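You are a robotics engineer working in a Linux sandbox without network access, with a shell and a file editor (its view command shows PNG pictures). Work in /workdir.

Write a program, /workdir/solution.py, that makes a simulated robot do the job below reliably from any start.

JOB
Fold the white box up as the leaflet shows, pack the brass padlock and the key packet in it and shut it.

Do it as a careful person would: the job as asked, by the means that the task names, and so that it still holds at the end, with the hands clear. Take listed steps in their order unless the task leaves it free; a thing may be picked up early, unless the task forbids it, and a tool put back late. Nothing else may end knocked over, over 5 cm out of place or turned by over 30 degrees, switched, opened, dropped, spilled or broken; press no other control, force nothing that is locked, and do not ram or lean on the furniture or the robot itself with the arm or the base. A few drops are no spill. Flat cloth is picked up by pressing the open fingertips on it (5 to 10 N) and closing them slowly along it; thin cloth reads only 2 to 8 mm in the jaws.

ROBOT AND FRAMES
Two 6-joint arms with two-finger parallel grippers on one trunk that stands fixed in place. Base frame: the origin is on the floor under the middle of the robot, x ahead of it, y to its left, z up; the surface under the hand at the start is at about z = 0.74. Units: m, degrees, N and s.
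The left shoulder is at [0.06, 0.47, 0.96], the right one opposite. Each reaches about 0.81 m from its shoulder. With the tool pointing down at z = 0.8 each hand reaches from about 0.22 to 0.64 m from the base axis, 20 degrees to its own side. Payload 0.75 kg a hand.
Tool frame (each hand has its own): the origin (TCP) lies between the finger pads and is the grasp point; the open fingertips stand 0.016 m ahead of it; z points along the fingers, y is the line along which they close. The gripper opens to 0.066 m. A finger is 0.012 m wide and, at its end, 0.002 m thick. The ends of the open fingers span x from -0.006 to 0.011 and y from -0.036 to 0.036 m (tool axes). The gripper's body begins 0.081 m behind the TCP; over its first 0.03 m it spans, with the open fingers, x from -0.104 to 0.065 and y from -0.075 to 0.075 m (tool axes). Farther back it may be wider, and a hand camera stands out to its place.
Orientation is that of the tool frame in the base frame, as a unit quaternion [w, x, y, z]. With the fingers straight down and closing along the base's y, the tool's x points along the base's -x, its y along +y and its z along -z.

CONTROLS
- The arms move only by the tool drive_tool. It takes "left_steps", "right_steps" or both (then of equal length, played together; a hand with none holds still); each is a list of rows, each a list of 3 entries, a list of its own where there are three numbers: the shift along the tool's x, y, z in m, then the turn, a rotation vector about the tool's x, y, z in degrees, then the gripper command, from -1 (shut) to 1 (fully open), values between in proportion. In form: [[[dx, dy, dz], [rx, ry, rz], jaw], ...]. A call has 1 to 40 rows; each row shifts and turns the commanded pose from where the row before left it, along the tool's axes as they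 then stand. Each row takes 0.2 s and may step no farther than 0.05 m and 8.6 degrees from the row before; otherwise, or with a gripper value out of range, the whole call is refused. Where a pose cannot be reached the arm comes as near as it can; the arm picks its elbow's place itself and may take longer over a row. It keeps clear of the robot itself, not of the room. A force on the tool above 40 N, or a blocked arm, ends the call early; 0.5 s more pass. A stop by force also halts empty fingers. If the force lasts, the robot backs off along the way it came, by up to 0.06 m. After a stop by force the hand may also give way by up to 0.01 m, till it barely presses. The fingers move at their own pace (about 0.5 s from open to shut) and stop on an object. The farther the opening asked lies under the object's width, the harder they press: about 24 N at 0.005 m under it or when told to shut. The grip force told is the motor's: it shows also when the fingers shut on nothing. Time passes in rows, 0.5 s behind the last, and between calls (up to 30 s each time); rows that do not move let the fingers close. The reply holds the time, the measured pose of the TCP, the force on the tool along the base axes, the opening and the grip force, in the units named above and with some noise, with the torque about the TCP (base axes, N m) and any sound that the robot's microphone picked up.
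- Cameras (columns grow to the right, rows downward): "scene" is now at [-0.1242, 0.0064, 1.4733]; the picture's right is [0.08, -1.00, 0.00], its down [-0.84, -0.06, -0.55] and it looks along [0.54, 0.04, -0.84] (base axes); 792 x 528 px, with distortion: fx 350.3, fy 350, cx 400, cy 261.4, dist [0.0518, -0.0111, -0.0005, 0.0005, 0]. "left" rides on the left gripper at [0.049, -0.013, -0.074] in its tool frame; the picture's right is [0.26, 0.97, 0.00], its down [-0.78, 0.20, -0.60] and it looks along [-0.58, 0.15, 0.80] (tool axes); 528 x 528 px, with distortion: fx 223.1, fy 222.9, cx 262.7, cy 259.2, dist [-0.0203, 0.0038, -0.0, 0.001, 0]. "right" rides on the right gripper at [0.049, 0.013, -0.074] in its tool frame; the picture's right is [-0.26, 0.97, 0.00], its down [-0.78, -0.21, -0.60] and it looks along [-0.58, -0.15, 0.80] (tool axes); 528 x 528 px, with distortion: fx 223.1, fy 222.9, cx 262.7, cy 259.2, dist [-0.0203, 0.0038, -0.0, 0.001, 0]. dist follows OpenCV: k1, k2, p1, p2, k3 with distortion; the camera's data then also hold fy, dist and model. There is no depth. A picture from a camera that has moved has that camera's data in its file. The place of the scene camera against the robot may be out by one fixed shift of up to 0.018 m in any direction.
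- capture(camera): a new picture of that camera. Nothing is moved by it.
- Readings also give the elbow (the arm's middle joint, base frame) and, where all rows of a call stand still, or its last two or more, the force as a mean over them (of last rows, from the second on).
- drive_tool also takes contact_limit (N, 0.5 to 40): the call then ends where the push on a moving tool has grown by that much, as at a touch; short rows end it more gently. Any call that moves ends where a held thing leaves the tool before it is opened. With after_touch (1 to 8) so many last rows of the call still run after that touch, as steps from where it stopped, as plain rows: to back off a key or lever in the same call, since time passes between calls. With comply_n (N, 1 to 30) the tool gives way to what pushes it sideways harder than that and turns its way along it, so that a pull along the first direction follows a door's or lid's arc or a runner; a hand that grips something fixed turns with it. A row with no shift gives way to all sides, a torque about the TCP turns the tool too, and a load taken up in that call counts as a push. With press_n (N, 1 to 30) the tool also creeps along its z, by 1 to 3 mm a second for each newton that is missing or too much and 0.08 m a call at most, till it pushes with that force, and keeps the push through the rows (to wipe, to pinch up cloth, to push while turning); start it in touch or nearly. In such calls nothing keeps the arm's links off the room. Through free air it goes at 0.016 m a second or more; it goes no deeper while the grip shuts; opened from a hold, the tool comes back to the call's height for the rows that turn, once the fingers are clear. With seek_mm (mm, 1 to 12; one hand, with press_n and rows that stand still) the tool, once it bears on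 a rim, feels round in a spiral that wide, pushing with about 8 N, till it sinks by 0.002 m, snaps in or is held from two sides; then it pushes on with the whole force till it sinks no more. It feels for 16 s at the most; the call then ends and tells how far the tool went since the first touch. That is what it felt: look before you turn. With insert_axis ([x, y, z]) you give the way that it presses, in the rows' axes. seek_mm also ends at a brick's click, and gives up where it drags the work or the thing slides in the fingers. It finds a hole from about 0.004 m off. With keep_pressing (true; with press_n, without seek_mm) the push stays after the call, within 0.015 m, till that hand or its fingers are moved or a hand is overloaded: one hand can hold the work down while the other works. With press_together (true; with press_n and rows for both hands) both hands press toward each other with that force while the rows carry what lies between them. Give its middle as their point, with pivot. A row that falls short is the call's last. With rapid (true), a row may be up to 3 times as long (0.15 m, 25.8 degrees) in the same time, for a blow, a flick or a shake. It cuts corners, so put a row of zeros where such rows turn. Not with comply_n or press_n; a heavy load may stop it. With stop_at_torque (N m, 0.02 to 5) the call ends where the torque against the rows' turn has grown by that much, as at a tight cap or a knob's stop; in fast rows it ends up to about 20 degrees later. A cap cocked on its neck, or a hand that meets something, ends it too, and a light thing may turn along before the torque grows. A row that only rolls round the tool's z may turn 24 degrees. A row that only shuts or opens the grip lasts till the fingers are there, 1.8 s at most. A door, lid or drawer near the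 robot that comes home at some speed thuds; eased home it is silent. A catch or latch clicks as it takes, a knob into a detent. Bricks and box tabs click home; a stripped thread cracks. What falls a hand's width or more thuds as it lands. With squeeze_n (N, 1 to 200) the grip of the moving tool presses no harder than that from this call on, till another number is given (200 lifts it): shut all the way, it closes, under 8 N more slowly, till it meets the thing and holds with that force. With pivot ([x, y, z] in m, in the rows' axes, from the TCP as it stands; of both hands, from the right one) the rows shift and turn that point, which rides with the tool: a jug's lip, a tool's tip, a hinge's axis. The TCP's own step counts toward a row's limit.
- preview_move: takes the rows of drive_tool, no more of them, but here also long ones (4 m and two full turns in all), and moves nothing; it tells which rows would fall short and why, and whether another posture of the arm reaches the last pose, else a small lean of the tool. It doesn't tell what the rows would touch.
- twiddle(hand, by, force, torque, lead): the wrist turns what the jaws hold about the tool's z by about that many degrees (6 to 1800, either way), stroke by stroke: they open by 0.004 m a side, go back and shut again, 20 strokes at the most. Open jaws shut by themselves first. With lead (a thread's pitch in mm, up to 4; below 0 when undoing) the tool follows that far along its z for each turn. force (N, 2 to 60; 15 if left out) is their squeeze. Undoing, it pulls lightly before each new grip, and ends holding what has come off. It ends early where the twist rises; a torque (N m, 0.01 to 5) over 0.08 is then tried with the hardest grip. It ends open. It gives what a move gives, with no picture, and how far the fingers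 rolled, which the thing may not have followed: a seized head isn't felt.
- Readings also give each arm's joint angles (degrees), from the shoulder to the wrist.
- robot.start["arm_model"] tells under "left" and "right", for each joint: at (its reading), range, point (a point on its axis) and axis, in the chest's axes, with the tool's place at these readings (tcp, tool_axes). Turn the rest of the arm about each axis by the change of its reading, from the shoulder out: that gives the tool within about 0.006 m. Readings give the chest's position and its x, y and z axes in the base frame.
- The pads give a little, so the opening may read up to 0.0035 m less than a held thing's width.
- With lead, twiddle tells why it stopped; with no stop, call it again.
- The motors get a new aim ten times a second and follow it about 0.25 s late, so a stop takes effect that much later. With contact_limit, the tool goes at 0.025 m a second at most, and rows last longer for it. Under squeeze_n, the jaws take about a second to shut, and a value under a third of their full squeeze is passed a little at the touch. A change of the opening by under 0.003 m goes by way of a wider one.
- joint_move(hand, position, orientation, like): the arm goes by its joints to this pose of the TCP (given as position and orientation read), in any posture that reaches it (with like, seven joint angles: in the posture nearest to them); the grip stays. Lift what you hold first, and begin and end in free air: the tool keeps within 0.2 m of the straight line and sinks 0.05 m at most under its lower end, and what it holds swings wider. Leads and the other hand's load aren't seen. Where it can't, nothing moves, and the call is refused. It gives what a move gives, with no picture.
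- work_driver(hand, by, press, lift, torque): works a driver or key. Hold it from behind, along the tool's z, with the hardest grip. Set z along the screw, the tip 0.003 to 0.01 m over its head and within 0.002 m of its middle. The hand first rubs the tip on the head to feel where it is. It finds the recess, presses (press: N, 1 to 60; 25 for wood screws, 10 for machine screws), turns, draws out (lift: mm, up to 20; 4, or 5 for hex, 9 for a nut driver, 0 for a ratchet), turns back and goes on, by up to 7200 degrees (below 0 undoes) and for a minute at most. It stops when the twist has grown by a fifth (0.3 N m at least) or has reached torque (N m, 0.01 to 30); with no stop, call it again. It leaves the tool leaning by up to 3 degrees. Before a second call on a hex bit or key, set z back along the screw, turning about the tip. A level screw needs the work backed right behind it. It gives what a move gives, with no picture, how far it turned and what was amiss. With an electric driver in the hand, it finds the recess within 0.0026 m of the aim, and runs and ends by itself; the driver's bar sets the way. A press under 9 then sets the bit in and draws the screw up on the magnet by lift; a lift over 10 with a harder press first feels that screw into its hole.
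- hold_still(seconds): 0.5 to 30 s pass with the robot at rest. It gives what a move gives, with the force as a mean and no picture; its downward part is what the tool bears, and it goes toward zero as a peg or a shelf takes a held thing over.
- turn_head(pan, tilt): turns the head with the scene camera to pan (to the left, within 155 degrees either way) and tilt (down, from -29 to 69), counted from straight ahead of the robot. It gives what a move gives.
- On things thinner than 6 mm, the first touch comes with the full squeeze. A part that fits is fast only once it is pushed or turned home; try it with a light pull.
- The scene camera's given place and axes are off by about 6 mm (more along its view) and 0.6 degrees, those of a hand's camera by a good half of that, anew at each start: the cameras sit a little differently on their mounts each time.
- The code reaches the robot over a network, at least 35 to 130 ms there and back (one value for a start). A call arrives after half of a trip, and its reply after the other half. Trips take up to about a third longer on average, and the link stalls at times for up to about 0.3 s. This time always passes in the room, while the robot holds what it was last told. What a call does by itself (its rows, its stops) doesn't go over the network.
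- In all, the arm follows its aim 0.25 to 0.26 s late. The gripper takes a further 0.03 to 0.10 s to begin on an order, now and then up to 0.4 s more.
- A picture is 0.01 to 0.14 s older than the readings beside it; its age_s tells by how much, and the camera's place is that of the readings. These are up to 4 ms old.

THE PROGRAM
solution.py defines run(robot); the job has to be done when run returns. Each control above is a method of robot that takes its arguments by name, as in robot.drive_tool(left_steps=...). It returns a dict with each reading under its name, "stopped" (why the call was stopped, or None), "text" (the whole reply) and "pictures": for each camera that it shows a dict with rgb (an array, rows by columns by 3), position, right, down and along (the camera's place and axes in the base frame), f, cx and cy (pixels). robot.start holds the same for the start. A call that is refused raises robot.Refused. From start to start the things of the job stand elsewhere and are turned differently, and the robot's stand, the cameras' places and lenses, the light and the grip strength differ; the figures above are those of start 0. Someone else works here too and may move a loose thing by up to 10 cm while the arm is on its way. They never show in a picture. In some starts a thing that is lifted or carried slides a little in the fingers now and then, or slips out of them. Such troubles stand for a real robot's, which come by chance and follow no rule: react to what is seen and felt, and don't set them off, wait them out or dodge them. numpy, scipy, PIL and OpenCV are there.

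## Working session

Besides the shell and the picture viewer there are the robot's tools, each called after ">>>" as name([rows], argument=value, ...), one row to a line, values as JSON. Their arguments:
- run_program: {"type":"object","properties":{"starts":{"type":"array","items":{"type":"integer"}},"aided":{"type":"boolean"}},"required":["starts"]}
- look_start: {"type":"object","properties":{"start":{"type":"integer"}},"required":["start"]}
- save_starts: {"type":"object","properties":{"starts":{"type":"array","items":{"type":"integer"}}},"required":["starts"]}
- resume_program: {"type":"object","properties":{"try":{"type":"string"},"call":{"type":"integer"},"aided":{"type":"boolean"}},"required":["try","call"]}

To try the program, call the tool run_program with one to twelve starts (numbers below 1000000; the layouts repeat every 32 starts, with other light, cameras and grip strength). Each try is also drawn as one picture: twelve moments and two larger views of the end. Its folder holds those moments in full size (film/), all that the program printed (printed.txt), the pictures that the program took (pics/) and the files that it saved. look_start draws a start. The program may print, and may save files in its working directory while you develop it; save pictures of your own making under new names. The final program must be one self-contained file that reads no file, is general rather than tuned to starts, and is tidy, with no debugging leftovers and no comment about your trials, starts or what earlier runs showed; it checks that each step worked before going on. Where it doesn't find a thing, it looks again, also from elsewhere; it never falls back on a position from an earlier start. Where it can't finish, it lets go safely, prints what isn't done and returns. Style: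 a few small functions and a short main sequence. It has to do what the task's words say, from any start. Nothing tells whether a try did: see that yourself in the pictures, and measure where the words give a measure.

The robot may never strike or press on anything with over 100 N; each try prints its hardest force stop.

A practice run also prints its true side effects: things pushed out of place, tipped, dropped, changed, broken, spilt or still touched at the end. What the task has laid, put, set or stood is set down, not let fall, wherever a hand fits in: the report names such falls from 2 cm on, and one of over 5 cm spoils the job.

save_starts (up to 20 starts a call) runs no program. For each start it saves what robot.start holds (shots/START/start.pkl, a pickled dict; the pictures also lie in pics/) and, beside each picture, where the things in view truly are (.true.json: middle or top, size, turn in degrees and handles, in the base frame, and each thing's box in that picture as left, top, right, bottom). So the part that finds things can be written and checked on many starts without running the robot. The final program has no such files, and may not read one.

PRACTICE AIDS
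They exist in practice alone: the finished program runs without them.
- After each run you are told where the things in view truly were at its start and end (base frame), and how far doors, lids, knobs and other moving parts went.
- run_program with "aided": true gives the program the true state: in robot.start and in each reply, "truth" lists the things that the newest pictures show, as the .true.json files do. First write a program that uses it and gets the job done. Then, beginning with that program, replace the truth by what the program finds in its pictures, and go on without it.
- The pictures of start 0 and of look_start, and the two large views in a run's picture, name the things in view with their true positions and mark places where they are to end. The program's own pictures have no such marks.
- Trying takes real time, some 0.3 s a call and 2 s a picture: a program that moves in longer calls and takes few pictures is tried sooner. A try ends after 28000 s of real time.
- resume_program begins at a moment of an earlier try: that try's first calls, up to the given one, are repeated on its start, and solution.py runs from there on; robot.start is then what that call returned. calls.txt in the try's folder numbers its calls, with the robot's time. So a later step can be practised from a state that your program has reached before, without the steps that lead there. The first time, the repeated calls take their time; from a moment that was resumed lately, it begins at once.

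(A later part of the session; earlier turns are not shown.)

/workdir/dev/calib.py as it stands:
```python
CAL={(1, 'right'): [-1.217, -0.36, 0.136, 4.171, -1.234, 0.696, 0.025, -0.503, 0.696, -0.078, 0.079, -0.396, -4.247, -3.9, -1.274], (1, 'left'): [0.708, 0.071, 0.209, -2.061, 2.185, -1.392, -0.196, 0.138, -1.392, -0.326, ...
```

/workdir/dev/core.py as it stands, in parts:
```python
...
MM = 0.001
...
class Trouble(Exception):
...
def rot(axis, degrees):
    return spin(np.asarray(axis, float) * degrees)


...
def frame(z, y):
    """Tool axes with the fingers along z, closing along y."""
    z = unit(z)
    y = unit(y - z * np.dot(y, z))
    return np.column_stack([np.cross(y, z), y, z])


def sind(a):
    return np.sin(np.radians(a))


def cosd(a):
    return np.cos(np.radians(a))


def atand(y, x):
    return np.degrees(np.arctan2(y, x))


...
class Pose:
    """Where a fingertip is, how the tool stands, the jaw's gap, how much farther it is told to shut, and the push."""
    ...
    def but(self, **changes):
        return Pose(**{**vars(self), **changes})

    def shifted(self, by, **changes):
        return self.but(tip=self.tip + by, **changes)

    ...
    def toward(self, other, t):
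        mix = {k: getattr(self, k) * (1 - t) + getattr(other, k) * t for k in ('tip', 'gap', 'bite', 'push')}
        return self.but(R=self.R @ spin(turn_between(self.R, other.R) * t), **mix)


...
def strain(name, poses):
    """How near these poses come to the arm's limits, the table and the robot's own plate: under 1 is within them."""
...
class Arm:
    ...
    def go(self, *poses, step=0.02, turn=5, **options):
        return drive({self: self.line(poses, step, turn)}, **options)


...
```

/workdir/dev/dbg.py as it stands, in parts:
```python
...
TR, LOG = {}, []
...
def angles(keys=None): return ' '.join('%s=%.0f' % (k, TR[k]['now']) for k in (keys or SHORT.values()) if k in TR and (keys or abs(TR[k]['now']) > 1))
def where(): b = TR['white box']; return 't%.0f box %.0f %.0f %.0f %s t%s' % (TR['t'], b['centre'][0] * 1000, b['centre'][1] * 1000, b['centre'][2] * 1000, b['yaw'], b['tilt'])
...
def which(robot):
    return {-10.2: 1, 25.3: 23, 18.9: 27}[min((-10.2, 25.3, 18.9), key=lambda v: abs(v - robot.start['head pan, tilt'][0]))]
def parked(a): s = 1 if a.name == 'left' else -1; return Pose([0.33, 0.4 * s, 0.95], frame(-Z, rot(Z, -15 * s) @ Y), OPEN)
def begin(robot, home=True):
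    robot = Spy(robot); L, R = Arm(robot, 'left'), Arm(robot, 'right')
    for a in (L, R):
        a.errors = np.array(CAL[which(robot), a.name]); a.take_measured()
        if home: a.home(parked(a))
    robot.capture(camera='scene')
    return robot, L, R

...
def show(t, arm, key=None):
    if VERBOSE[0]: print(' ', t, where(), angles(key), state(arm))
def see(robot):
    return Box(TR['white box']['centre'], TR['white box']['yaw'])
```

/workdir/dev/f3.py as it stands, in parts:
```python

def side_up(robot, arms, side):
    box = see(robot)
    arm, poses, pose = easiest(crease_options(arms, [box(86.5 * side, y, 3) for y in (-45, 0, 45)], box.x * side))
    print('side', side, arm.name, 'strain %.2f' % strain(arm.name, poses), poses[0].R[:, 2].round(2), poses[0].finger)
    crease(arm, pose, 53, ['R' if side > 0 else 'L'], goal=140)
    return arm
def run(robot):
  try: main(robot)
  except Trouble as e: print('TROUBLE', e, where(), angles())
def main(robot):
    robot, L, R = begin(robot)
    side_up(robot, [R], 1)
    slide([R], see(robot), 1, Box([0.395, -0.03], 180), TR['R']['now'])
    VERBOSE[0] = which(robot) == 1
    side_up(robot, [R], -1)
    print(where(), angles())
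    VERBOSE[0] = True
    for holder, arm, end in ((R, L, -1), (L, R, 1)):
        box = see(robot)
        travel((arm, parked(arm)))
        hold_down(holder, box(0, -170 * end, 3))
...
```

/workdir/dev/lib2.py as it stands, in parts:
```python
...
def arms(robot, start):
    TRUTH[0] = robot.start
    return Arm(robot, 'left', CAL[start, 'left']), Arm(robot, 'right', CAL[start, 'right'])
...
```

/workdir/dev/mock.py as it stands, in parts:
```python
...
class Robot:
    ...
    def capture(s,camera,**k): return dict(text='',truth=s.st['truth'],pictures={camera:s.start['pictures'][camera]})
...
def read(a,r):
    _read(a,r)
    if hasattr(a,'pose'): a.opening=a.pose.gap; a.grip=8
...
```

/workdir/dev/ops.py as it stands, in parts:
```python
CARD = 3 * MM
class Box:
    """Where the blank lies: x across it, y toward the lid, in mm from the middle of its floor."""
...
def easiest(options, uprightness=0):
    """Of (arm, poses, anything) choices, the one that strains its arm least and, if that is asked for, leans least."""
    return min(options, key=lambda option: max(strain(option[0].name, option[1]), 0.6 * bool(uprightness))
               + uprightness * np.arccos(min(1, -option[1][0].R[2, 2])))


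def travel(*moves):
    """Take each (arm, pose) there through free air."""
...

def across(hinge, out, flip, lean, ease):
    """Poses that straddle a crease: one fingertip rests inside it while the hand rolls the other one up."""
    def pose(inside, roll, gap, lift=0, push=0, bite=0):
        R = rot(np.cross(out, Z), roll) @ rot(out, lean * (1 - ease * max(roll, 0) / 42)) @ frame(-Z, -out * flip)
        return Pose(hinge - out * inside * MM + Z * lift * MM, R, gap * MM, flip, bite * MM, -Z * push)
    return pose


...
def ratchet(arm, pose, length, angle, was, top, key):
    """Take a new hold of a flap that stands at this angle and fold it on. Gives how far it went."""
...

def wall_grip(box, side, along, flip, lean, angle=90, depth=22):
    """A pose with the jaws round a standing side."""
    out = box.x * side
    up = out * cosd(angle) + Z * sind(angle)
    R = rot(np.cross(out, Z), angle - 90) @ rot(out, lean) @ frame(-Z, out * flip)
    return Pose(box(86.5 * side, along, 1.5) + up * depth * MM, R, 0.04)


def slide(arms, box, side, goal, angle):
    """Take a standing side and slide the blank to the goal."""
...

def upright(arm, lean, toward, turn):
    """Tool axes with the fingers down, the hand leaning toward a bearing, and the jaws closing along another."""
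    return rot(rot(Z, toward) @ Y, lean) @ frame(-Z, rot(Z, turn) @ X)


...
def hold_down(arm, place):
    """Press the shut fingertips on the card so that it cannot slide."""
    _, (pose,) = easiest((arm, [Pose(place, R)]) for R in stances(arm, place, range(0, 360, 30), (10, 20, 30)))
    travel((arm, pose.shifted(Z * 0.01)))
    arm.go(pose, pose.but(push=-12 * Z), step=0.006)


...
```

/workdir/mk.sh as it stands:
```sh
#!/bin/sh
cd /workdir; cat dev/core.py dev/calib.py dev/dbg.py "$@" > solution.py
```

```bash
cd /workdir && python3 - <<'E'
s=open('dev/ops.py').read()
a=s.index('def across('); b=s.index('def wall_grip')
new='''class Straddle:
    """Poses with one finger on each side of a crease. Lengths are in mm from the crease, on top of the card."""

    def __init__(self, hinge, out, flip, lean):
        self.hinge, self.out, self.flip, self.lean = hinge, out, flip, lean

    def pose(self, finger, out, up, roll, gap, push=0, bite=0):
        R = rot(np.cross(self.out, Z), roll) @ rot(self.out, self.lean) @ frame(-Z, -self.out * self.flip)
        return Pose(self.hinge + (self.out * out + Z * up) * MM, R, gap * MM, finger * self.flip, bite * MM, -Z * push)

    def inner(self, inside, roll, gap, lift=0, push=0, bite=0):
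        return self.pose(1, -inside, lift, roll, gap, push, bite)

    def outer(self, out, up, roll=0, gap=66, push=0, bite=0):
        return self.pose(-1, out, up, roll, gap, push, bite)


def straddles(arms, hinges, out):
    for arm, hinge, flip, lean in itertools.product(arms, hinges, (1, -1), range(-40, 41, 10)):
        at = Straddle(hinge, out, flip, lean)
        yield arm, [at.inner(8, -3, 66), at.inner(8, 18, 60), at.inner(8, 36, 55), at.outer(-35, 5)], at


def pinch_up(arm, at, length, tilt, top, key):
    """Pinch a flat flap by its edge and roll it up. True if it came along."""
    inside = min(61 - length, 12)
    travel((arm, at.inner(inside, tilt, 66, lift=12)))
    arm.go(at.inner(inside, tilt, 66, lift=-1), at.inner(inside, tilt, 66, push=26), step=0.006, squeeze_n=200)
    show('down', arm, key)
    arm.go(*[at.inner(inside, tilt, length + inside - 1, push=26, bite=18)] * 3, at.inner(inside, 8, length + inside - 2, push=26, bite=18),
           at.inner(inside - 2, top, length + inside - 5, push=18, bite=16), turn=3.5, squeeze_n=9)
    show('pinch', arm, key)
    held = arm.grip > 4
    arm.go(at.inner(inside - 2, top, 66, push=3), at.inner(inside - 4, 0, 66, lift=3), turn=7, squeeze_n=200)
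    return held


def sweep_over(arm, at, length, peak, key, again=False):
    """Carry the edge of a raised flap up with the outer finger and push the flap on to this angle."""
    way = [at.outer(length - 6, 0), at.outer(length * cosd(32) - 6, length * sind(32) - 14)]
    if again:
        inside = 62 - length * cosd(17)
        arm.go(at.inner(inside, 0, 66, lift=3), at.inner(inside, 0, 66, push=24))
        arm.go(*[at.inner(inside, roll, gap, push=22, bite=14) for roll, gap in ((0, 61), (0, 61), (15, 58), (30, 54))], turn=4, squeeze_n=8)
        show('again', arm, key)
        way = [at.outer(length * cosd(50) - 2, length * sind(50) - 15, 15, 60)]
    way += [at.outer(length * cosd(a) - 4, length * sind(a) - 16) for a in (52, 70)]
    arm.go(*way, step=0.006, squeeze_n=200)
    show('lift', arm, key)
    radius = length - 17
    arm.go(*[at.outer(radius * cosd(a) + 1.5 * sind(a), radius * sind(a) - 1.5 - 1.5 * cosd(a), -3) for a in np.linspace(90, peak, 6)], step=0.012)
    show('over', arm, key)
    arm.go(at.outer(-10, 30), at.outer(15, 42), at.outer(25, 70))


def crease(arm, at, length, key, peak=160, top=36, again=False):
    if not any(pinch_up(arm, at, length, tilt, top, key) for tilt in (-2.8, -3.2, -2.5)):
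        raise Trouble('a flap would not come up')
    show('open', arm, key)
    sweep_over(arm, at, length, peak, key, again)
    show('done', arm, key)


'''
s=s[:a]+new+s[b:]
s=s.replace("range(0, 360, 30), (10, 20, 30)))\n    travel((arm, pose.shifted(Z * 0.01)))\n    arm.go(pose, pose.but(push=-12 * Z), step=0.006)","range(0, 360, 30), (20, 30, 40)))\n    travel((arm, pose.shifted(Z * 0.01)))\n    arm.go(pose, pose.but(push=-20 * Z), step=0.006)")
open('dev/ops.py','w').write(s)
open('dev/f5.py','w').write('''
def side_up(robot, arms, side, again):
    box = see(robot)
    hold_down(arms[0], box(0, -160, 3))
    arm, poses, at = easiest(straddles(arms[1:], [box(86.5 * side, y, 3) for y in (0, 45)], box.x * side))
    print('side', side, arm.name, 'strain %.2f' % strain(arm.name, poses), at.lean, at.flip)
    crease(arm, at, 53, ['R' if side > 0 else 'L'], again=again)
    travel((arms[0], arms[0].pose.shifted(Z * 0.08, push=(0, 0, 0))))
def run(robot):
  try: main(robot)
  except Trouble as e: print('TROUBLE', e, where(), angles())
def main(robot):
    robot, L, R = begin(robot)
    side_up(robot, [L, R], 1, which(robot) == 23)
    slide([R], see(robot), 1, Box([0.395, -0.03], 180), TR['R']['now'])
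    side_up(robot, [L, R], -1, which(robot) == 23)
    travel((L, parked(L)), (R, parked(R)))
    robot.capture(camera='scene')
    print(where(), angles())
''')
E
./mk.sh dev/ops.py dev/f5.py && python3 dev/mock.py 1 v | grep -v "^  [a-z].* box" | head -40
```

```text
side 1 right strain 0.25 -10 1
side -1 right strain 0.82 20 1
t0 box 422 -65 741 173.0 t0 
ok rows 231
left [-46. -14.  88.   2.  25.   3.] [-16.  42. 122.   2.  68.  18.]
right [  16.  -11.   55. -144.   14.  -64.] [ 81.  64. 119.  31.  84. 149.]
```

>>> run_program(starts=[1,23,27], aided=true)

```text
start 1: the program ran to its end; ended at 86 s after 37 calls; force stops 0; side effects: none; picture: runs/037_start1/film.png
truly, at the start (base frame, m): white box middle [0.422, -0.065, 0.741], turned 173.0 degrees; brass padlock middle [0.492, 0.198, 0.748], turned 16.0 degrees; white box inside top [0.422, -0.066, 0.743], turned 173.0 degrees; key packet middle [0.41, 0.216, 0.748], turned 3.0 degrees; white box right side middle [0.31, -0.051, 0.741], turned to -0.0 degrees (shut 90.0, open 0.0); white box inner wall middle [0.441, 0.092, 0.741], turned to -0.0 degrees (shut 90.0, open 0.0); white box right back ear middle [0.298, -0.148, 0.741], turned to 0.0 degrees (shut 90.0, open 0.0); white box right front ear middle [0.322, 0.046, 0.741], turned to -0.0 degrees (shut 90.0, open 0.0); white box back wall middle [0.41, -0.162, 0.741], turned to -0.0 degrees (shut 90.0, open 0.0); white box wall top middle [0.438, 0.063, 0.741], turned to -0.0 degrees (shut 90.0, open 0.0); white box front wall middle [0.434, 0.033, 0.741], turned to -0.0 degrees (shut 90.0, open 0.0); white box right lid wing middle [0.298, -0.245, 0.741], turned to 0.0 degrees (shut 90.0, open 0.0); white box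 left side middle [0.535, -0.078, 0.741], turned to -0.0 degrees (shut 90.0, open 0.0); white box lid middle [0.399, -0.254, 0.741], turned to 0.0 degrees (shut 90.0, open 0.0); white box left back ear middle [0.523, -0.175, 0.741], turned to 0.0 degrees (shut 90.0, open 0.0); white box left front ear middle [0.546, 0.019, 0.741], turned to -0.0 degrees (shut 90.0, open 0.0)
truly, at the end (base frame, m): white box middle [0.417, -0.048, 0.742], turned 177.0 degrees; brass padlock middle [0.492, 0.198, 0.748], turned 16.0 degrees; white box inside top [0.417, -0.05, 0.743], turned 177.0 degrees; key packet middle [0.41, 0.216, 0.748], turned 3.0 degrees; white box lid flap middle [0.405, -0.328, 0.742], turned to 0.1 degrees (shut 90.0, open 0.0); lever key middle [0.366, 0.577, 0.781], turned -90.0 degrees; white box right lid wing middle [0.307, -0.238, 0.742], turned to 0.9 degrees (shut 90.0, open 0.0); white box lid middle [0.409, -0.239, 0.742], turned to -0.0 degrees (shut 90.0, open 0.0); cover screw middle [0.363, 0.607, 0.765], turned 90.0 degrees; white box left lid wing middle [0.51, -0.247, 0.742], turned to 0.0 degrees (shut 90.0, open 0.0); white box right back ear middle [0.301, -0.141, 0.75], turned to 0.1 degrees (shut 90.0, open 0.0); white box back wall middle [0.413, -0.146, 0.742], turned to 0.0 degrees (shut 90.0, open 0.0); white box inner wall middle [0.424, 0.109, 0.742], turned to 0.2 degrees (shut 90.0, open 0.0); white box left back ear middle [0.525, -0.151, 0.748], turned to 0.0 degrees (shut 90.0, open 0.0); white box wall top middle [0.423, 0.08, 0.742], turned to -0.1 degrees (shut 90.0, open 0.0); leaflet middle [0.681, -0.22, 0.873], turned -101.0 degrees
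truly, parts that move: white box right side turns from 90 (shut) to 0 (open) degrees: -0 at the start, -0 to 86.1 on the way, 17.7 at the end; white box inner wall turns from 90 (shut) to 0 (open) degrees: -0 at the start, -0 to 0.8 on the way, 0.2 at the end; white box right back ear turns from 90 (shut) to 0 (open) degrees: 0 at the start, 0 to 0.1 on the way, 0.1 at the end; white box right front ear turns from 90 (shut) to 0 (open) degrees: -0 at the start, -0 to 0.1 on the way, 0.1 at the end; white box back wall turns from 90 (shut) to 0 (open) degrees: -0 at the start, -1 to 2.5 on the way, 0 at the end; white box wall top turns from 90 (shut) to 0 (open) degrees: -0 at the start, -0.4 to 0.7 on the way, -0.1 at the end; white box front wall turns from 90 (shut) to 0 (open) degrees: -0 at the start, -0.8 to 1.5 on the way, -0 at the end; white box right lid wing turns from 90 (shut) to 0 (open) degrees: 0 at the start, 0 to 1 on the way, 0.9 at the end
side 1 right strain 0.25 -10 1
  down t13 box 422 -65 741 173.0 t0 R=0 r e[-2  1 -1] r[0 1 0] F[ 6  8 16] g65.4/0
  pinch t17 box 422 -65 741 173.0 t0 R=0 r e[-3  0  1] r[ 0 -1  0] F[-3 -1 12] g39.2/0
  down t24 box 422 -65 741 173.0 t0 R=0 r e[-3 -1  0] r[ 0  1 -1] F[ 7  9 17] g64.7/0
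  pinch t28 box 422 -65 741 173.0 t0 R=0 r e[-4 -1  1] r[0 0 0] F[ 0 -1 11] g41.5/0
  down t35 box 422 -65 741 173.0 t0 R=0 r e[ 0 -2 -1] r[0 0 0] F[ 5  5 13] g65.5/0
  pinch t38 box 422 -65 741 173.0 t0 R=39 r e[-5 -1  1] r[0 0 1] F[-9 -9 22] g50.7/5
  open t41 box 422 -65 742 173.0 t0 R=14 r e[-1  1  1] r[0 0 0] F[ 7 10 -6] g65.5/0
  lift t44 box 432 -63 747 176.0 t3 R=42 r e[-13   1  -3] r[-1  0  2] F[-10  -7  -2] g66.2/1
  over t46 box 440 -62 742 178.0 t0 R=86 r e[-15   8  -1] r[0 0 2] F[-12  -8   6] g66.2/1
  done t48 box 440 -62 742 179.0 t0 R=43 r e[1 0 1] r[0 0 0] F[ 7  9 -5] g65.6/0
  grip t55 box 443 -61 741 178.0 t0 R=26 r e[-2  3  1] r[1 0 0] F[-2 -7  5] g0.1/16
  ! 56.6 right hand out of reach, approached as far as the arm can: row 4 (row 4: the arm would meet the robot's body; short by 0.011 m and 0.0 degrees)
  slid t57 box 428 -53 742 178.0 t0 R=23 r e[0 0 0] r[0 0 0] F[ -1 -11   4] g0.1/15
  ! 57.9 right hand out of reach, approached as far as the arm can: row 1 (row 1: the arm would meet the robot's body; short by 0.016 m and 1.0 degrees)
side -1 right strain 0.92 30 -1
  down t69 box 425 -51 741 178.0 t0 L=0 r e[3 5 1] r[ 0 -1  0] F[ 1  2 13] g65.4/0
  pinch t72 box 421 -52 741 177.0 t0 L=36 r e[2 0 2] r[0 2 0] F[9 6 0] g49.0/7
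  open t75 box 419 -52 742 177.0 t0 L=12 r e[-2  8  6] r[1 2 1] F[-16  -8   4] g65.5/0
  lift t78 box 419 -52 742 177.0 t0 L=14 r e[2 9 8] r[2 1 1] F[15  9 -6] g65.5/0
  over t80 box 419 -52 742 177.0 t0 L=14 r e[-1  9 10] r[2 2 1] F[3 1 4] g65.5/0
  done t82 box 419 -52 742 177.0 t0 L=14 r e[-2  7  5] r[1 2 1] F[ 0  0 -7] g65.5/0
t86 box 417 -48 742 177.0 t0 R=18 L=14

start 23: the program ran to its end; ended at 36 s after 16 calls; force stops 0; side effects: none; picture: runs/037_start23/film.png
truly, at the start (base frame, m): white box middle [0.424, -0.049, 0.741], turned -173.0 degrees; brass padlock middle [0.382, 0.335, 0.748], turned -17.0 degrees; white box inside top [0.424, -0.051, 0.743], turned -173.0 degrees; key packet middle [0.422, 0.204, 0.748], turned -35.0 degrees; white box right side middle [0.312, -0.062, 0.741], turned to -0.0 degrees (shut 90.0, open 0.0); white box right front ear middle [0.3, 0.034, 0.741], turned to -0.0 degrees (shut 90.0, open 0.0); white box right back ear middle [0.323, -0.159, 0.741], turned to 0.0 degrees (shut 90.0, open 0.0); white box front wall middle [0.413, 0.048, 0.741], turned to -0.0 degrees (shut 90.0, open 0.0); white box back wall middle [0.436, -0.147, 0.741], turned to -0.0 degrees (shut 90.0, open 0.0); white box wall top middle [0.409, 0.078, 0.741], turned to -0.0 degrees (shut 90.0, open 0.0); white box inner wall middle [0.406, 0.107, 0.741], turned to -0.0 degrees (shut 90.0, open 0.0); white box left side middle [0.536, -0.036, 0.741], turned to -0.0 degrees (shut 90.0, open 0.0); white box right lid wing middle [0.345, -0.254, 0.741], turned to 0.0 degrees (shut 90.0, open 0.0); white box left front ear middle [0.525, 0.061, 0.741], turned to -0.0 degrees (shut 90.0, open 0.0); white box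 lid middle [0.446, -0.239, 0.741], turned to -0.0 degrees (shut 90.0, open 0.0); white box left back ear middle [0.548, -0.133, 0.741], turned to 0.0 degrees (shut 90.0, open 0.0)
truly, at the end (base frame, m): white box middle [0.425, -0.045, 0.742], turned -172.0 degrees; brass padlock middle [0.382, 0.335, 0.748], turned -17.0 degrees; white box inside top [0.425, -0.047, 0.743], turned -172.0 degrees; key packet middle [0.422, 0.204, 0.748], turned -35.0 degrees; white box right side middle [0.314, -0.06, 0.751], turned to 21.4 degrees (shut 90.0, open 0.0); white box right front ear middle [0.301, 0.036, 0.751], turned to -0.0 degrees (shut 90.0, open 0.0); white box inner wall middle [0.403, 0.111, 0.742], turned to 0.2 degrees (shut 90.0, open 0.0); white box wall top middle [0.407, 0.082, 0.742], turned to -0.2 degrees (shut 90.0, open 0.0); white box front wall middle [0.411, 0.052, 0.742], turned to -0.0 degrees (shut 90.0, open 0.0); white box right back ear middle [0.328, -0.157, 0.751], turned to 0.1 degrees (shut 90.0, open 0.0); white box left front ear middle [0.523, 0.067, 0.742], turned to -0.0 degrees (shut 90.0, open 0.0); white box back wall middle [0.438, -0.142, 0.742], turned to 0.0 degrees (shut 90.0, open 0.0); white box left side middle [0.537, -0.03, 0.742], turned to 0.0 degrees (shut 90.0, open 0.0); white box right lid wing middle [0.35, -0.252, 0.742], turned to 0.0 degrees (shut 90.0, open 0.0); white box lid middle [0.451, -0.235, 0.741], turned to 0.0 degrees (shut 90.0, open 0.0); white box left back ear middle [0.55, -0.126, 0.742], turned to 0.1 degrees (shut 90.0, open 0.0)
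truly, parts that move: white box right side turns from 90 (shut) to 0 (open) degrees: -0 at the start, -0 to 49.6 on the way, 21.4 at the end; white box right front ear turns from 90 (shut) to 0 (open) degrees: -0 at the start, -0 to -0 on the way, -0 at the end; white box right back ear turns from 90 (shut) to 0 (open) degrees: 0 at the start, 0 to 0.1 on the way, 0.1 at the end; white box front wall turns from 90 (shut) to 0 (open) degrees: -0 at the start, -0.1 to -0 on the way, -0 at the end; white box back wall turns from 90 (shut) to 0 (open) degrees: -0 at the start, -0 to 0.2 on the way, 0 at the end; white box wall top turns from 90 (shut) to 0 (open) degrees: -0 at the start, -0.5 to -0 on the way, -0.2 at the end; white box inner wall turns from 90 (shut) to 0 (open) degrees: -0 at the start, -0 to 0.5 on the way, 0.2 at the end; white box left side turns from 90 (shut) to 0 (open) degrees: -0 at the start, -0 to -0 on the way, 0 at the end
side 1 right strain 0.27 -30 1
  down t13 box 424 -50 741 -173.0 t0 R=0 r e[ 0 -2  0] r[ 0  0 -1] F[ 2  2 19] g65.9/0
  pinch t17 box 424 -50 741 -173.0 t0 R=40 r e[ 0 -2  1] r[ 0 -1  2] F[-10  -6  24] g54.2/7
  open t19 box 424 -50 742 -173.0 t0 R=15 r e[1 1 1] r[0 0 0] F[ 8  7 -8] g66.0/0
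  again t24 box 424 -50 741 -173.0 t0 R=50 r e[-3 -2  1] r[ 0 -1  2] F[-14 -13  32] g54.4/7
  lift t26 box 427 -49 742 -173.0 t0 R=22 r e[-1 -1 -2] r[0 0 0] F[-7 -5  2] g66.2/0
  over t28 box 427 -49 742 -173.0 t0 R=22 r e[1 0 1] r[0 0 0] F[-8 -6  5] g66.2/0
  done t30 box 427 -49 742 -173.0 t0 R=22 r e[-1 -1  0] r[0 0 0] F[ 9  7 -7] g66.2/0
  ! 36.2 right hand out of reach, approached as far as the arm can: row 16 (row 16: the arm would meet the robot's body; short by 0.017 m and 0.0 degrees)
TROUBLE a hand met something on its way t36 box 425 -45 742 -172.0 t0 R=21

start 27: the program ran to its end; ended at 86 s after 37 calls; force stops 0; side effects: none; picture: runs/037_start27/film.png
truly, at the start (base frame, m): white box middle [0.407, -0.038, 0.741], turned -168.0 degrees; brass padlock middle [0.44, 0.208, 0.748], turned -31.0 degrees; white box inside top [0.407, -0.039, 0.743], turned -168.0 degrees; key packet middle [0.602, 0.157, 0.748], turned -13.0 degrees; white box inner wall middle [0.374, 0.117, 0.741], turned to -0.0 degrees (shut 90.0, open 0.0); white box wall top middle [0.38, 0.088, 0.741], turned to -0.0 degrees (shut 90.0, open 0.0); white box front wall middle [0.386, 0.059, 0.741], turned to -0.0 degrees (shut 90.0, open 0.0); white box left front ear middle [0.497, 0.081, 0.741], turned to -0.0 degrees (shut 90.0, open 0.0); white box right front ear middle [0.276, 0.034, 0.741], turned to -0.0 degrees (shut 90.0, open 0.0); white box right side middle [0.296, -0.061, 0.741], turned to -0.0 degrees (shut 90.0, open 0.0); white box right back ear middle [0.316, -0.157, 0.741], turned to 0.0 degrees (shut 90.0, open 0.0); white box back wall middle [0.427, -0.134, 0.741], turned to -0.0 degrees (shut 90.0, open 0.0); white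 box left side middle [0.517, -0.014, 0.741], turned to -0.0 degrees (shut 90.0, open 0.0); white box right lid wing middle [0.347, -0.249, 0.741], turned to 0.0 degrees (shut 90.0, open 0.0); lever key middle [0.366, 0.527, 0.781], turned -90.0 degrees; white box lid middle [0.447, -0.225, 0.741], turned to 0.0 degrees (shut 90.0, open 0.0)
truly, at the end (base frame, m): white box middle [0.375, -0.032, 0.742], turned 175.0 degrees; brass padlock middle [0.44, 0.208, 0.748], turned -31.0 degrees; white box inside top [0.374, -0.033, 0.743], turned 175.0 degrees; key packet middle [0.602, 0.157, 0.748], turned -13.0 degrees; lever key middle [0.366, 0.527, 0.781], turned -90.0 degrees; white box lid flap middle [0.349, -0.31, 0.742], turned to 0.4 degrees (shut 90.0, open 0.0); cover screw middle [0.363, 0.557, 0.765], turned 90.0 degrees; white box lid middle [0.357, -0.222, 0.741], turned to -0.0 degrees (shut 90.0, open 0.0); white box right lid wing middle [0.255, -0.216, 0.742], turned to 0.1 degrees (shut 90.0, open 0.0); white box left lid wing middle [0.458, -0.235, 0.742], turned to 0.2 degrees (shut 90.0, open 0.0); white box right back ear middle [0.27, -0.12, 0.766], turned to -0.7 degrees (shut 90.0, open 0.0); white box back wall middle [0.366, -0.13, 0.741], turned to 0.0 degrees (shut 90.0, open 0.0); white box inner wall middle [0.389, 0.125, 0.742], turned to 0.2 degrees (shut 90.0, open 0.0); white box left back ear middle [0.471, -0.139, 0.759], turned to 0.1 degrees (shut 90.0, open 0.0); lock cover middle [0.463, 0.663, 0.747], turned -93.0 degrees; white box wall top middle [0.386, 0.096, 0.742], turned to -0.1 degrees (shut 90.0, open 0.0)
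truly, parts that move: white box inner wall turns from 90 (shut) to 0 (open) degrees: -0 at the start, -0 to 1.3 on the way, 0.2 at the end; white box wall top turns from 90 (shut) to 0 (open) degrees: -0 at the start, -0.4 to 1 on the way, -0.1 at the end; white box front wall turns from 90 (shut) to 0 (open) degrees: -0 at the start, -0.1 to 0.2 on the way, -0 at the end; white box left front ear turns from 90 (shut) to 0 (open) degrees: -0 at the start, -0 to 0.6 on the way, 0.5 at the end; white box right front ear turns from 90 (shut) to 0 (open) degrees: -0 at the start, -2.8 to -0 on the way, -0.8 at the end; white box right side turns from 90 (shut) to 0 (open) degrees: -0 at the start, -0 to 139.1 on the way, 69 at the end; white box right back ear turns from 90 (shut) to 0 (open) degrees: 0 at the start, -2.9 to 0.1 on the way, -0.7 at the end; white box back wall turns from 90 (shut) to 0 (open) degrees: -0 at the start, -1 to 0.2 on the way, 0 at the end
side 1 right strain 0.27 -30 1
  down t13 box 407 -38 741 -168.0 t0 R=0 r e[ 1 -1  0] r[ 0  0 -1] F[ 4  2 18] g66.0/0
  pinch t17 box 407 -38 741 -168.0 t0 R=0 r e[ 1 -3  1] r[ 0 -2  0] F[ 0  2 12] g40.1/0
  down t24 box 407 -38 742 -168.0 t0 R=0 r e[ 1 -2  0] r[ 0  1 -1] F[ 2  1 16] g65.9/0
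  pinch t28 box 406 -38 741 -168.0 t0 R=43 r e[ 1 -2  1] r[ 0 -1  1] F[-8 -7 26] g56.7/8
  open t31 box 408 -37 742 -168.0 t0 R=17 r e[1 1 1] r[0 0 0] F[ 7  5 -7] g66.2/0
  lift t34 box 409 -36 741 -167.0 t0 R=62 r e[-8 -2 -1] r[0 0 1] F[-12  -9   4] g66.2/0
  over t36 box 410 -36 741 -167.0 t0 R=139 r e[-7  4  8] r[0 1 1] F[-15 -12  16] g66.2/1
  done t37 box 410 -36 742 -167.0 t0 R=70 r e[ 0 -2  0] r[0 0 0] F[ 8  6 -6] g66.2/0
  grip t45 box 407 -33 741 -167.0 t0 R=69 r e[-1  0 -2] r[0 0 0] F[0 0 5] g1.6/34
  slid t46 box 393 -34 743 180.0 t1 R=69 r e[-1 -3  0] r[0 0 0] F[ -3 -12   2] g1.6/33
side -1 right strain 0.82 20 1
  down t57 box 393 -34 741 180.0 t0 L=0 r e[ 0 -4 -1] r[-1 -1  1] F[ 1  0 24] g65.0/0
  pinch t61 box 393 -34 741 179.0 t0 L=10 r e[-1 -4  0] r[-1  1  0] F[2 3 7] g41.0/0
  down t68 box 392 -34 741 179.0 t0 L=10 r e[-2 -3 -1] r[ 0 -1  1] F[-1 -1 25] g64.9/0
  pinch t72 box 389 -34 741 178.0 t0 L=48 r e[ 2 -5  1] r[ 0  0 -1] F[5 5 3] g48.8/9
  open t75 box 388 -34 741 178.0 t0 L=21 r e[ 0 -2  0] r[0 0 0] F[-12  -8   3] g65.4/0
  lift t78 box 382 -34 746 176.0 t2 L=47 r e[ 9 -7  1] r[ 0  0 -1] F[14  8 -6] g66.2/1
  over t80 box 377 -35 741 175.0 t0 L=87 r e[16 -9  8] r[ 1 -2 -1] F[6 0 6] g66.2/1
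  done t82 box 376 -35 742 174.0 t0 L=42 r e[-1  0  2] r[0 0 0] F[ 1  1 -6] g65.6/0
t86 box 375 -32 742 175.0 t0 R=69 L=42
```

```bash
cd /workdir && python3 - <<'E'
s=open('dev/ops.py').read()
a=s.index('def pinch_up'); b=s.index('def wall_grip')
new='''def ratchet(arm, at, length, angle, tilt, top, key):
    """Pinch a flap that stands at this angle by its edge, roll it up and shut the jaws on it. Gives how far it went."""
    inside = min(61 - length * cosd(angle), length - 10, 12 if angle == 0 else 66)

    def gap(roll):
        return inside * cosd(roll) + np.sqrt(max(length ** 2 - (length * sind(angle) + inside * sind(roll)) ** 2, 300))
    arm.go(at.inner(inside, tilt, 66, lift=3), at.inner(inside, tilt, 66, lift=-1), at.inner(inside, tilt, 66, push=25), step=0.012)
    arm.go(*[at.inner(inside, tilt, gap(0) - 1, push=25, bite=14)] * 3, squeeze_n=9)
    show('pinch %.0f %.0f' % (angle, inside), arm, key)
    peak = 0
    if arm.grip > 3 or angle > 40:
        arm.go(*[at.inner(inside, roll, gap(roll) - 2, push=push, bite=14) for roll, push in ((8, 25), (top / 2, 22), (top, 18))], turn=3.5)
        while angle > 20 and arm.opening > 0.013:
            before = arm.opening / MM
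            arm.go(at.inner(inside, top, max(before - 11, 10), push=18, bite=4))
            if before - arm.opening / MM < 4:
                break
        ahead = (arm.opening / MM - inside * cosd(top)) / length
        if ahead < 0.1:
            peak = 180 - atand(length - inside, 0.75 * inside + 12)
        elif arm.grip > 3:
            peak = top + np.degrees(np.arcsin(min((length * sind(angle) + inside * sind(top)) / length, 0.7)))
        show('roll %.0f' % peak, arm, key)
        arm.go(at.inner(inside, top, 66, push=5), squeeze_n=200)
    arm.go(at.inner(inside, 0, 66, lift=4), turn=7, squeeze_n=200)
    return peak


def crease(arm, at, length, key, goal=130, top=40):
    travel((arm, at.inner(min(61 - length, 12), -2.8, 66, lift=12)))
    peak = 0
    for tilt in (-2.8, -3.1, -2.6) * 3:
        angle = max(0.585 * (peak - 14), 0)
        peak = max(peak, ratchet(arm, at, length, angle, tilt if angle < 8 else 0, top, key))
        if peak > goal:
            break
    arm.go(at.inner(28, 10, 66, lift=20), at.inner(28, 10, 66, lift=70), turn=7)
    show('done %.0f' % peak, arm, key)


'''
s=s[:a]+new+s[b:]
a=s.index('def wall_grip'); b=s.index('def upright')
s=s[:a]+'''def wall_grip(box, side, along, flip, lean):
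    """A pose with the open jaws round a standing side."""
    out = box.x * side
    return Pose(box(90 * side, along, 28), rot(out, lean) @ frame(-Z, out * flip), 0.046)


def take_side(arm, box, side, pose):
    """Shut the jaws on a side and stand it upright."""
    travel((arm, pose.shifted(box.x * side * 0.006)))
    shut = pose.shifted(-box.x * side * 0.003, gap=CARD, bite=0.01)
    arm.go(shut.toward(pose, 0.4), shut, shut, squeeze_n=200)
    return shut


def slide(arms, box, side, goal):
    """Take a standing side and slide the blank to the goal."""
    arm, (here, there), _ = easiest((arm, [wall_grip(b, side, along, flip, lean) for b in (box, goal)], None)
                                    for arm in arms for along in (-30, 0, 30) for flip in (1, -1) for lean in range(-40, 41, 10))
    take_side(arm, box, side, here)
    show('grip', arm)
    arm.go(there.shifted(-goal.x * side * 0.003, gap=CARD, bite=0.01), step=0.012, turn=3)
    show('slid', arm)
    arm.go(there, there, there.shifted(Z * 0.06))
    return arm


'''+s[b:]
open('dev/ops.py','w').write(s)
open('dev/f5.py','w').write('''
def side_up(robot, arms, side):
    box = see(robot)
    hold_down(arms[0], box(0, -160, 3))
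    arm, poses, at = easiest(straddles(arms[1:], [box(86.5 * side, y, 3) for y in (0, 45)], box.x * side))
    print('side', side, arm.name, 'strain %.2f' % strain(arm.name, poses), at.lean, at.flip)
    crease(arm, at, 53, ['R' if side > 0 else 'L'])
    travel((arms[0], arms[0].pose.shifted(Z * 0.08, push=(0, 0, 0))))
def run(robot):
  try: main(robot)
  except Trouble as e: print('TROUBLE', e, where(), angles())
def main(robot):
    robot, L, R = begin(robot)
    side_up(robot, [L, R], 1)
    slide([R], see(robot), 1, Box([0.39, -0.03], 180))
    side_up(robot, [L, R], -1)
    travel((L, parked(L)), (R, parked(R)))
    robot.capture(camera='scene')
    print(where(), angles())
''')
s=open('dev/ops.py').read().replace("at.inner(8, 36, 55), at.outer(-35, 5)]","at.inner(30, 40, 20)]"); open('dev/ops.py','w').write(s)
E
./mk.sh dev/ops.py dev/f5.py && python3 dev/mock.py 1 v | grep -v "^  [a-z].* box" | head -40
```

```text
side 1 right strain 0.39 -20 -1
side -1 right strain 0.92 10 1
t0 box 422 -65 741 173.0 t0 
ok rows 399
left [-46. -14.  88.   2.  25.   3.] [-16.  42. 122.   2.  68.  18.]
right [ 16. -11.  41. -77.  22. -65.] [ 56.  63. 119.  40.  81. 135.]
```

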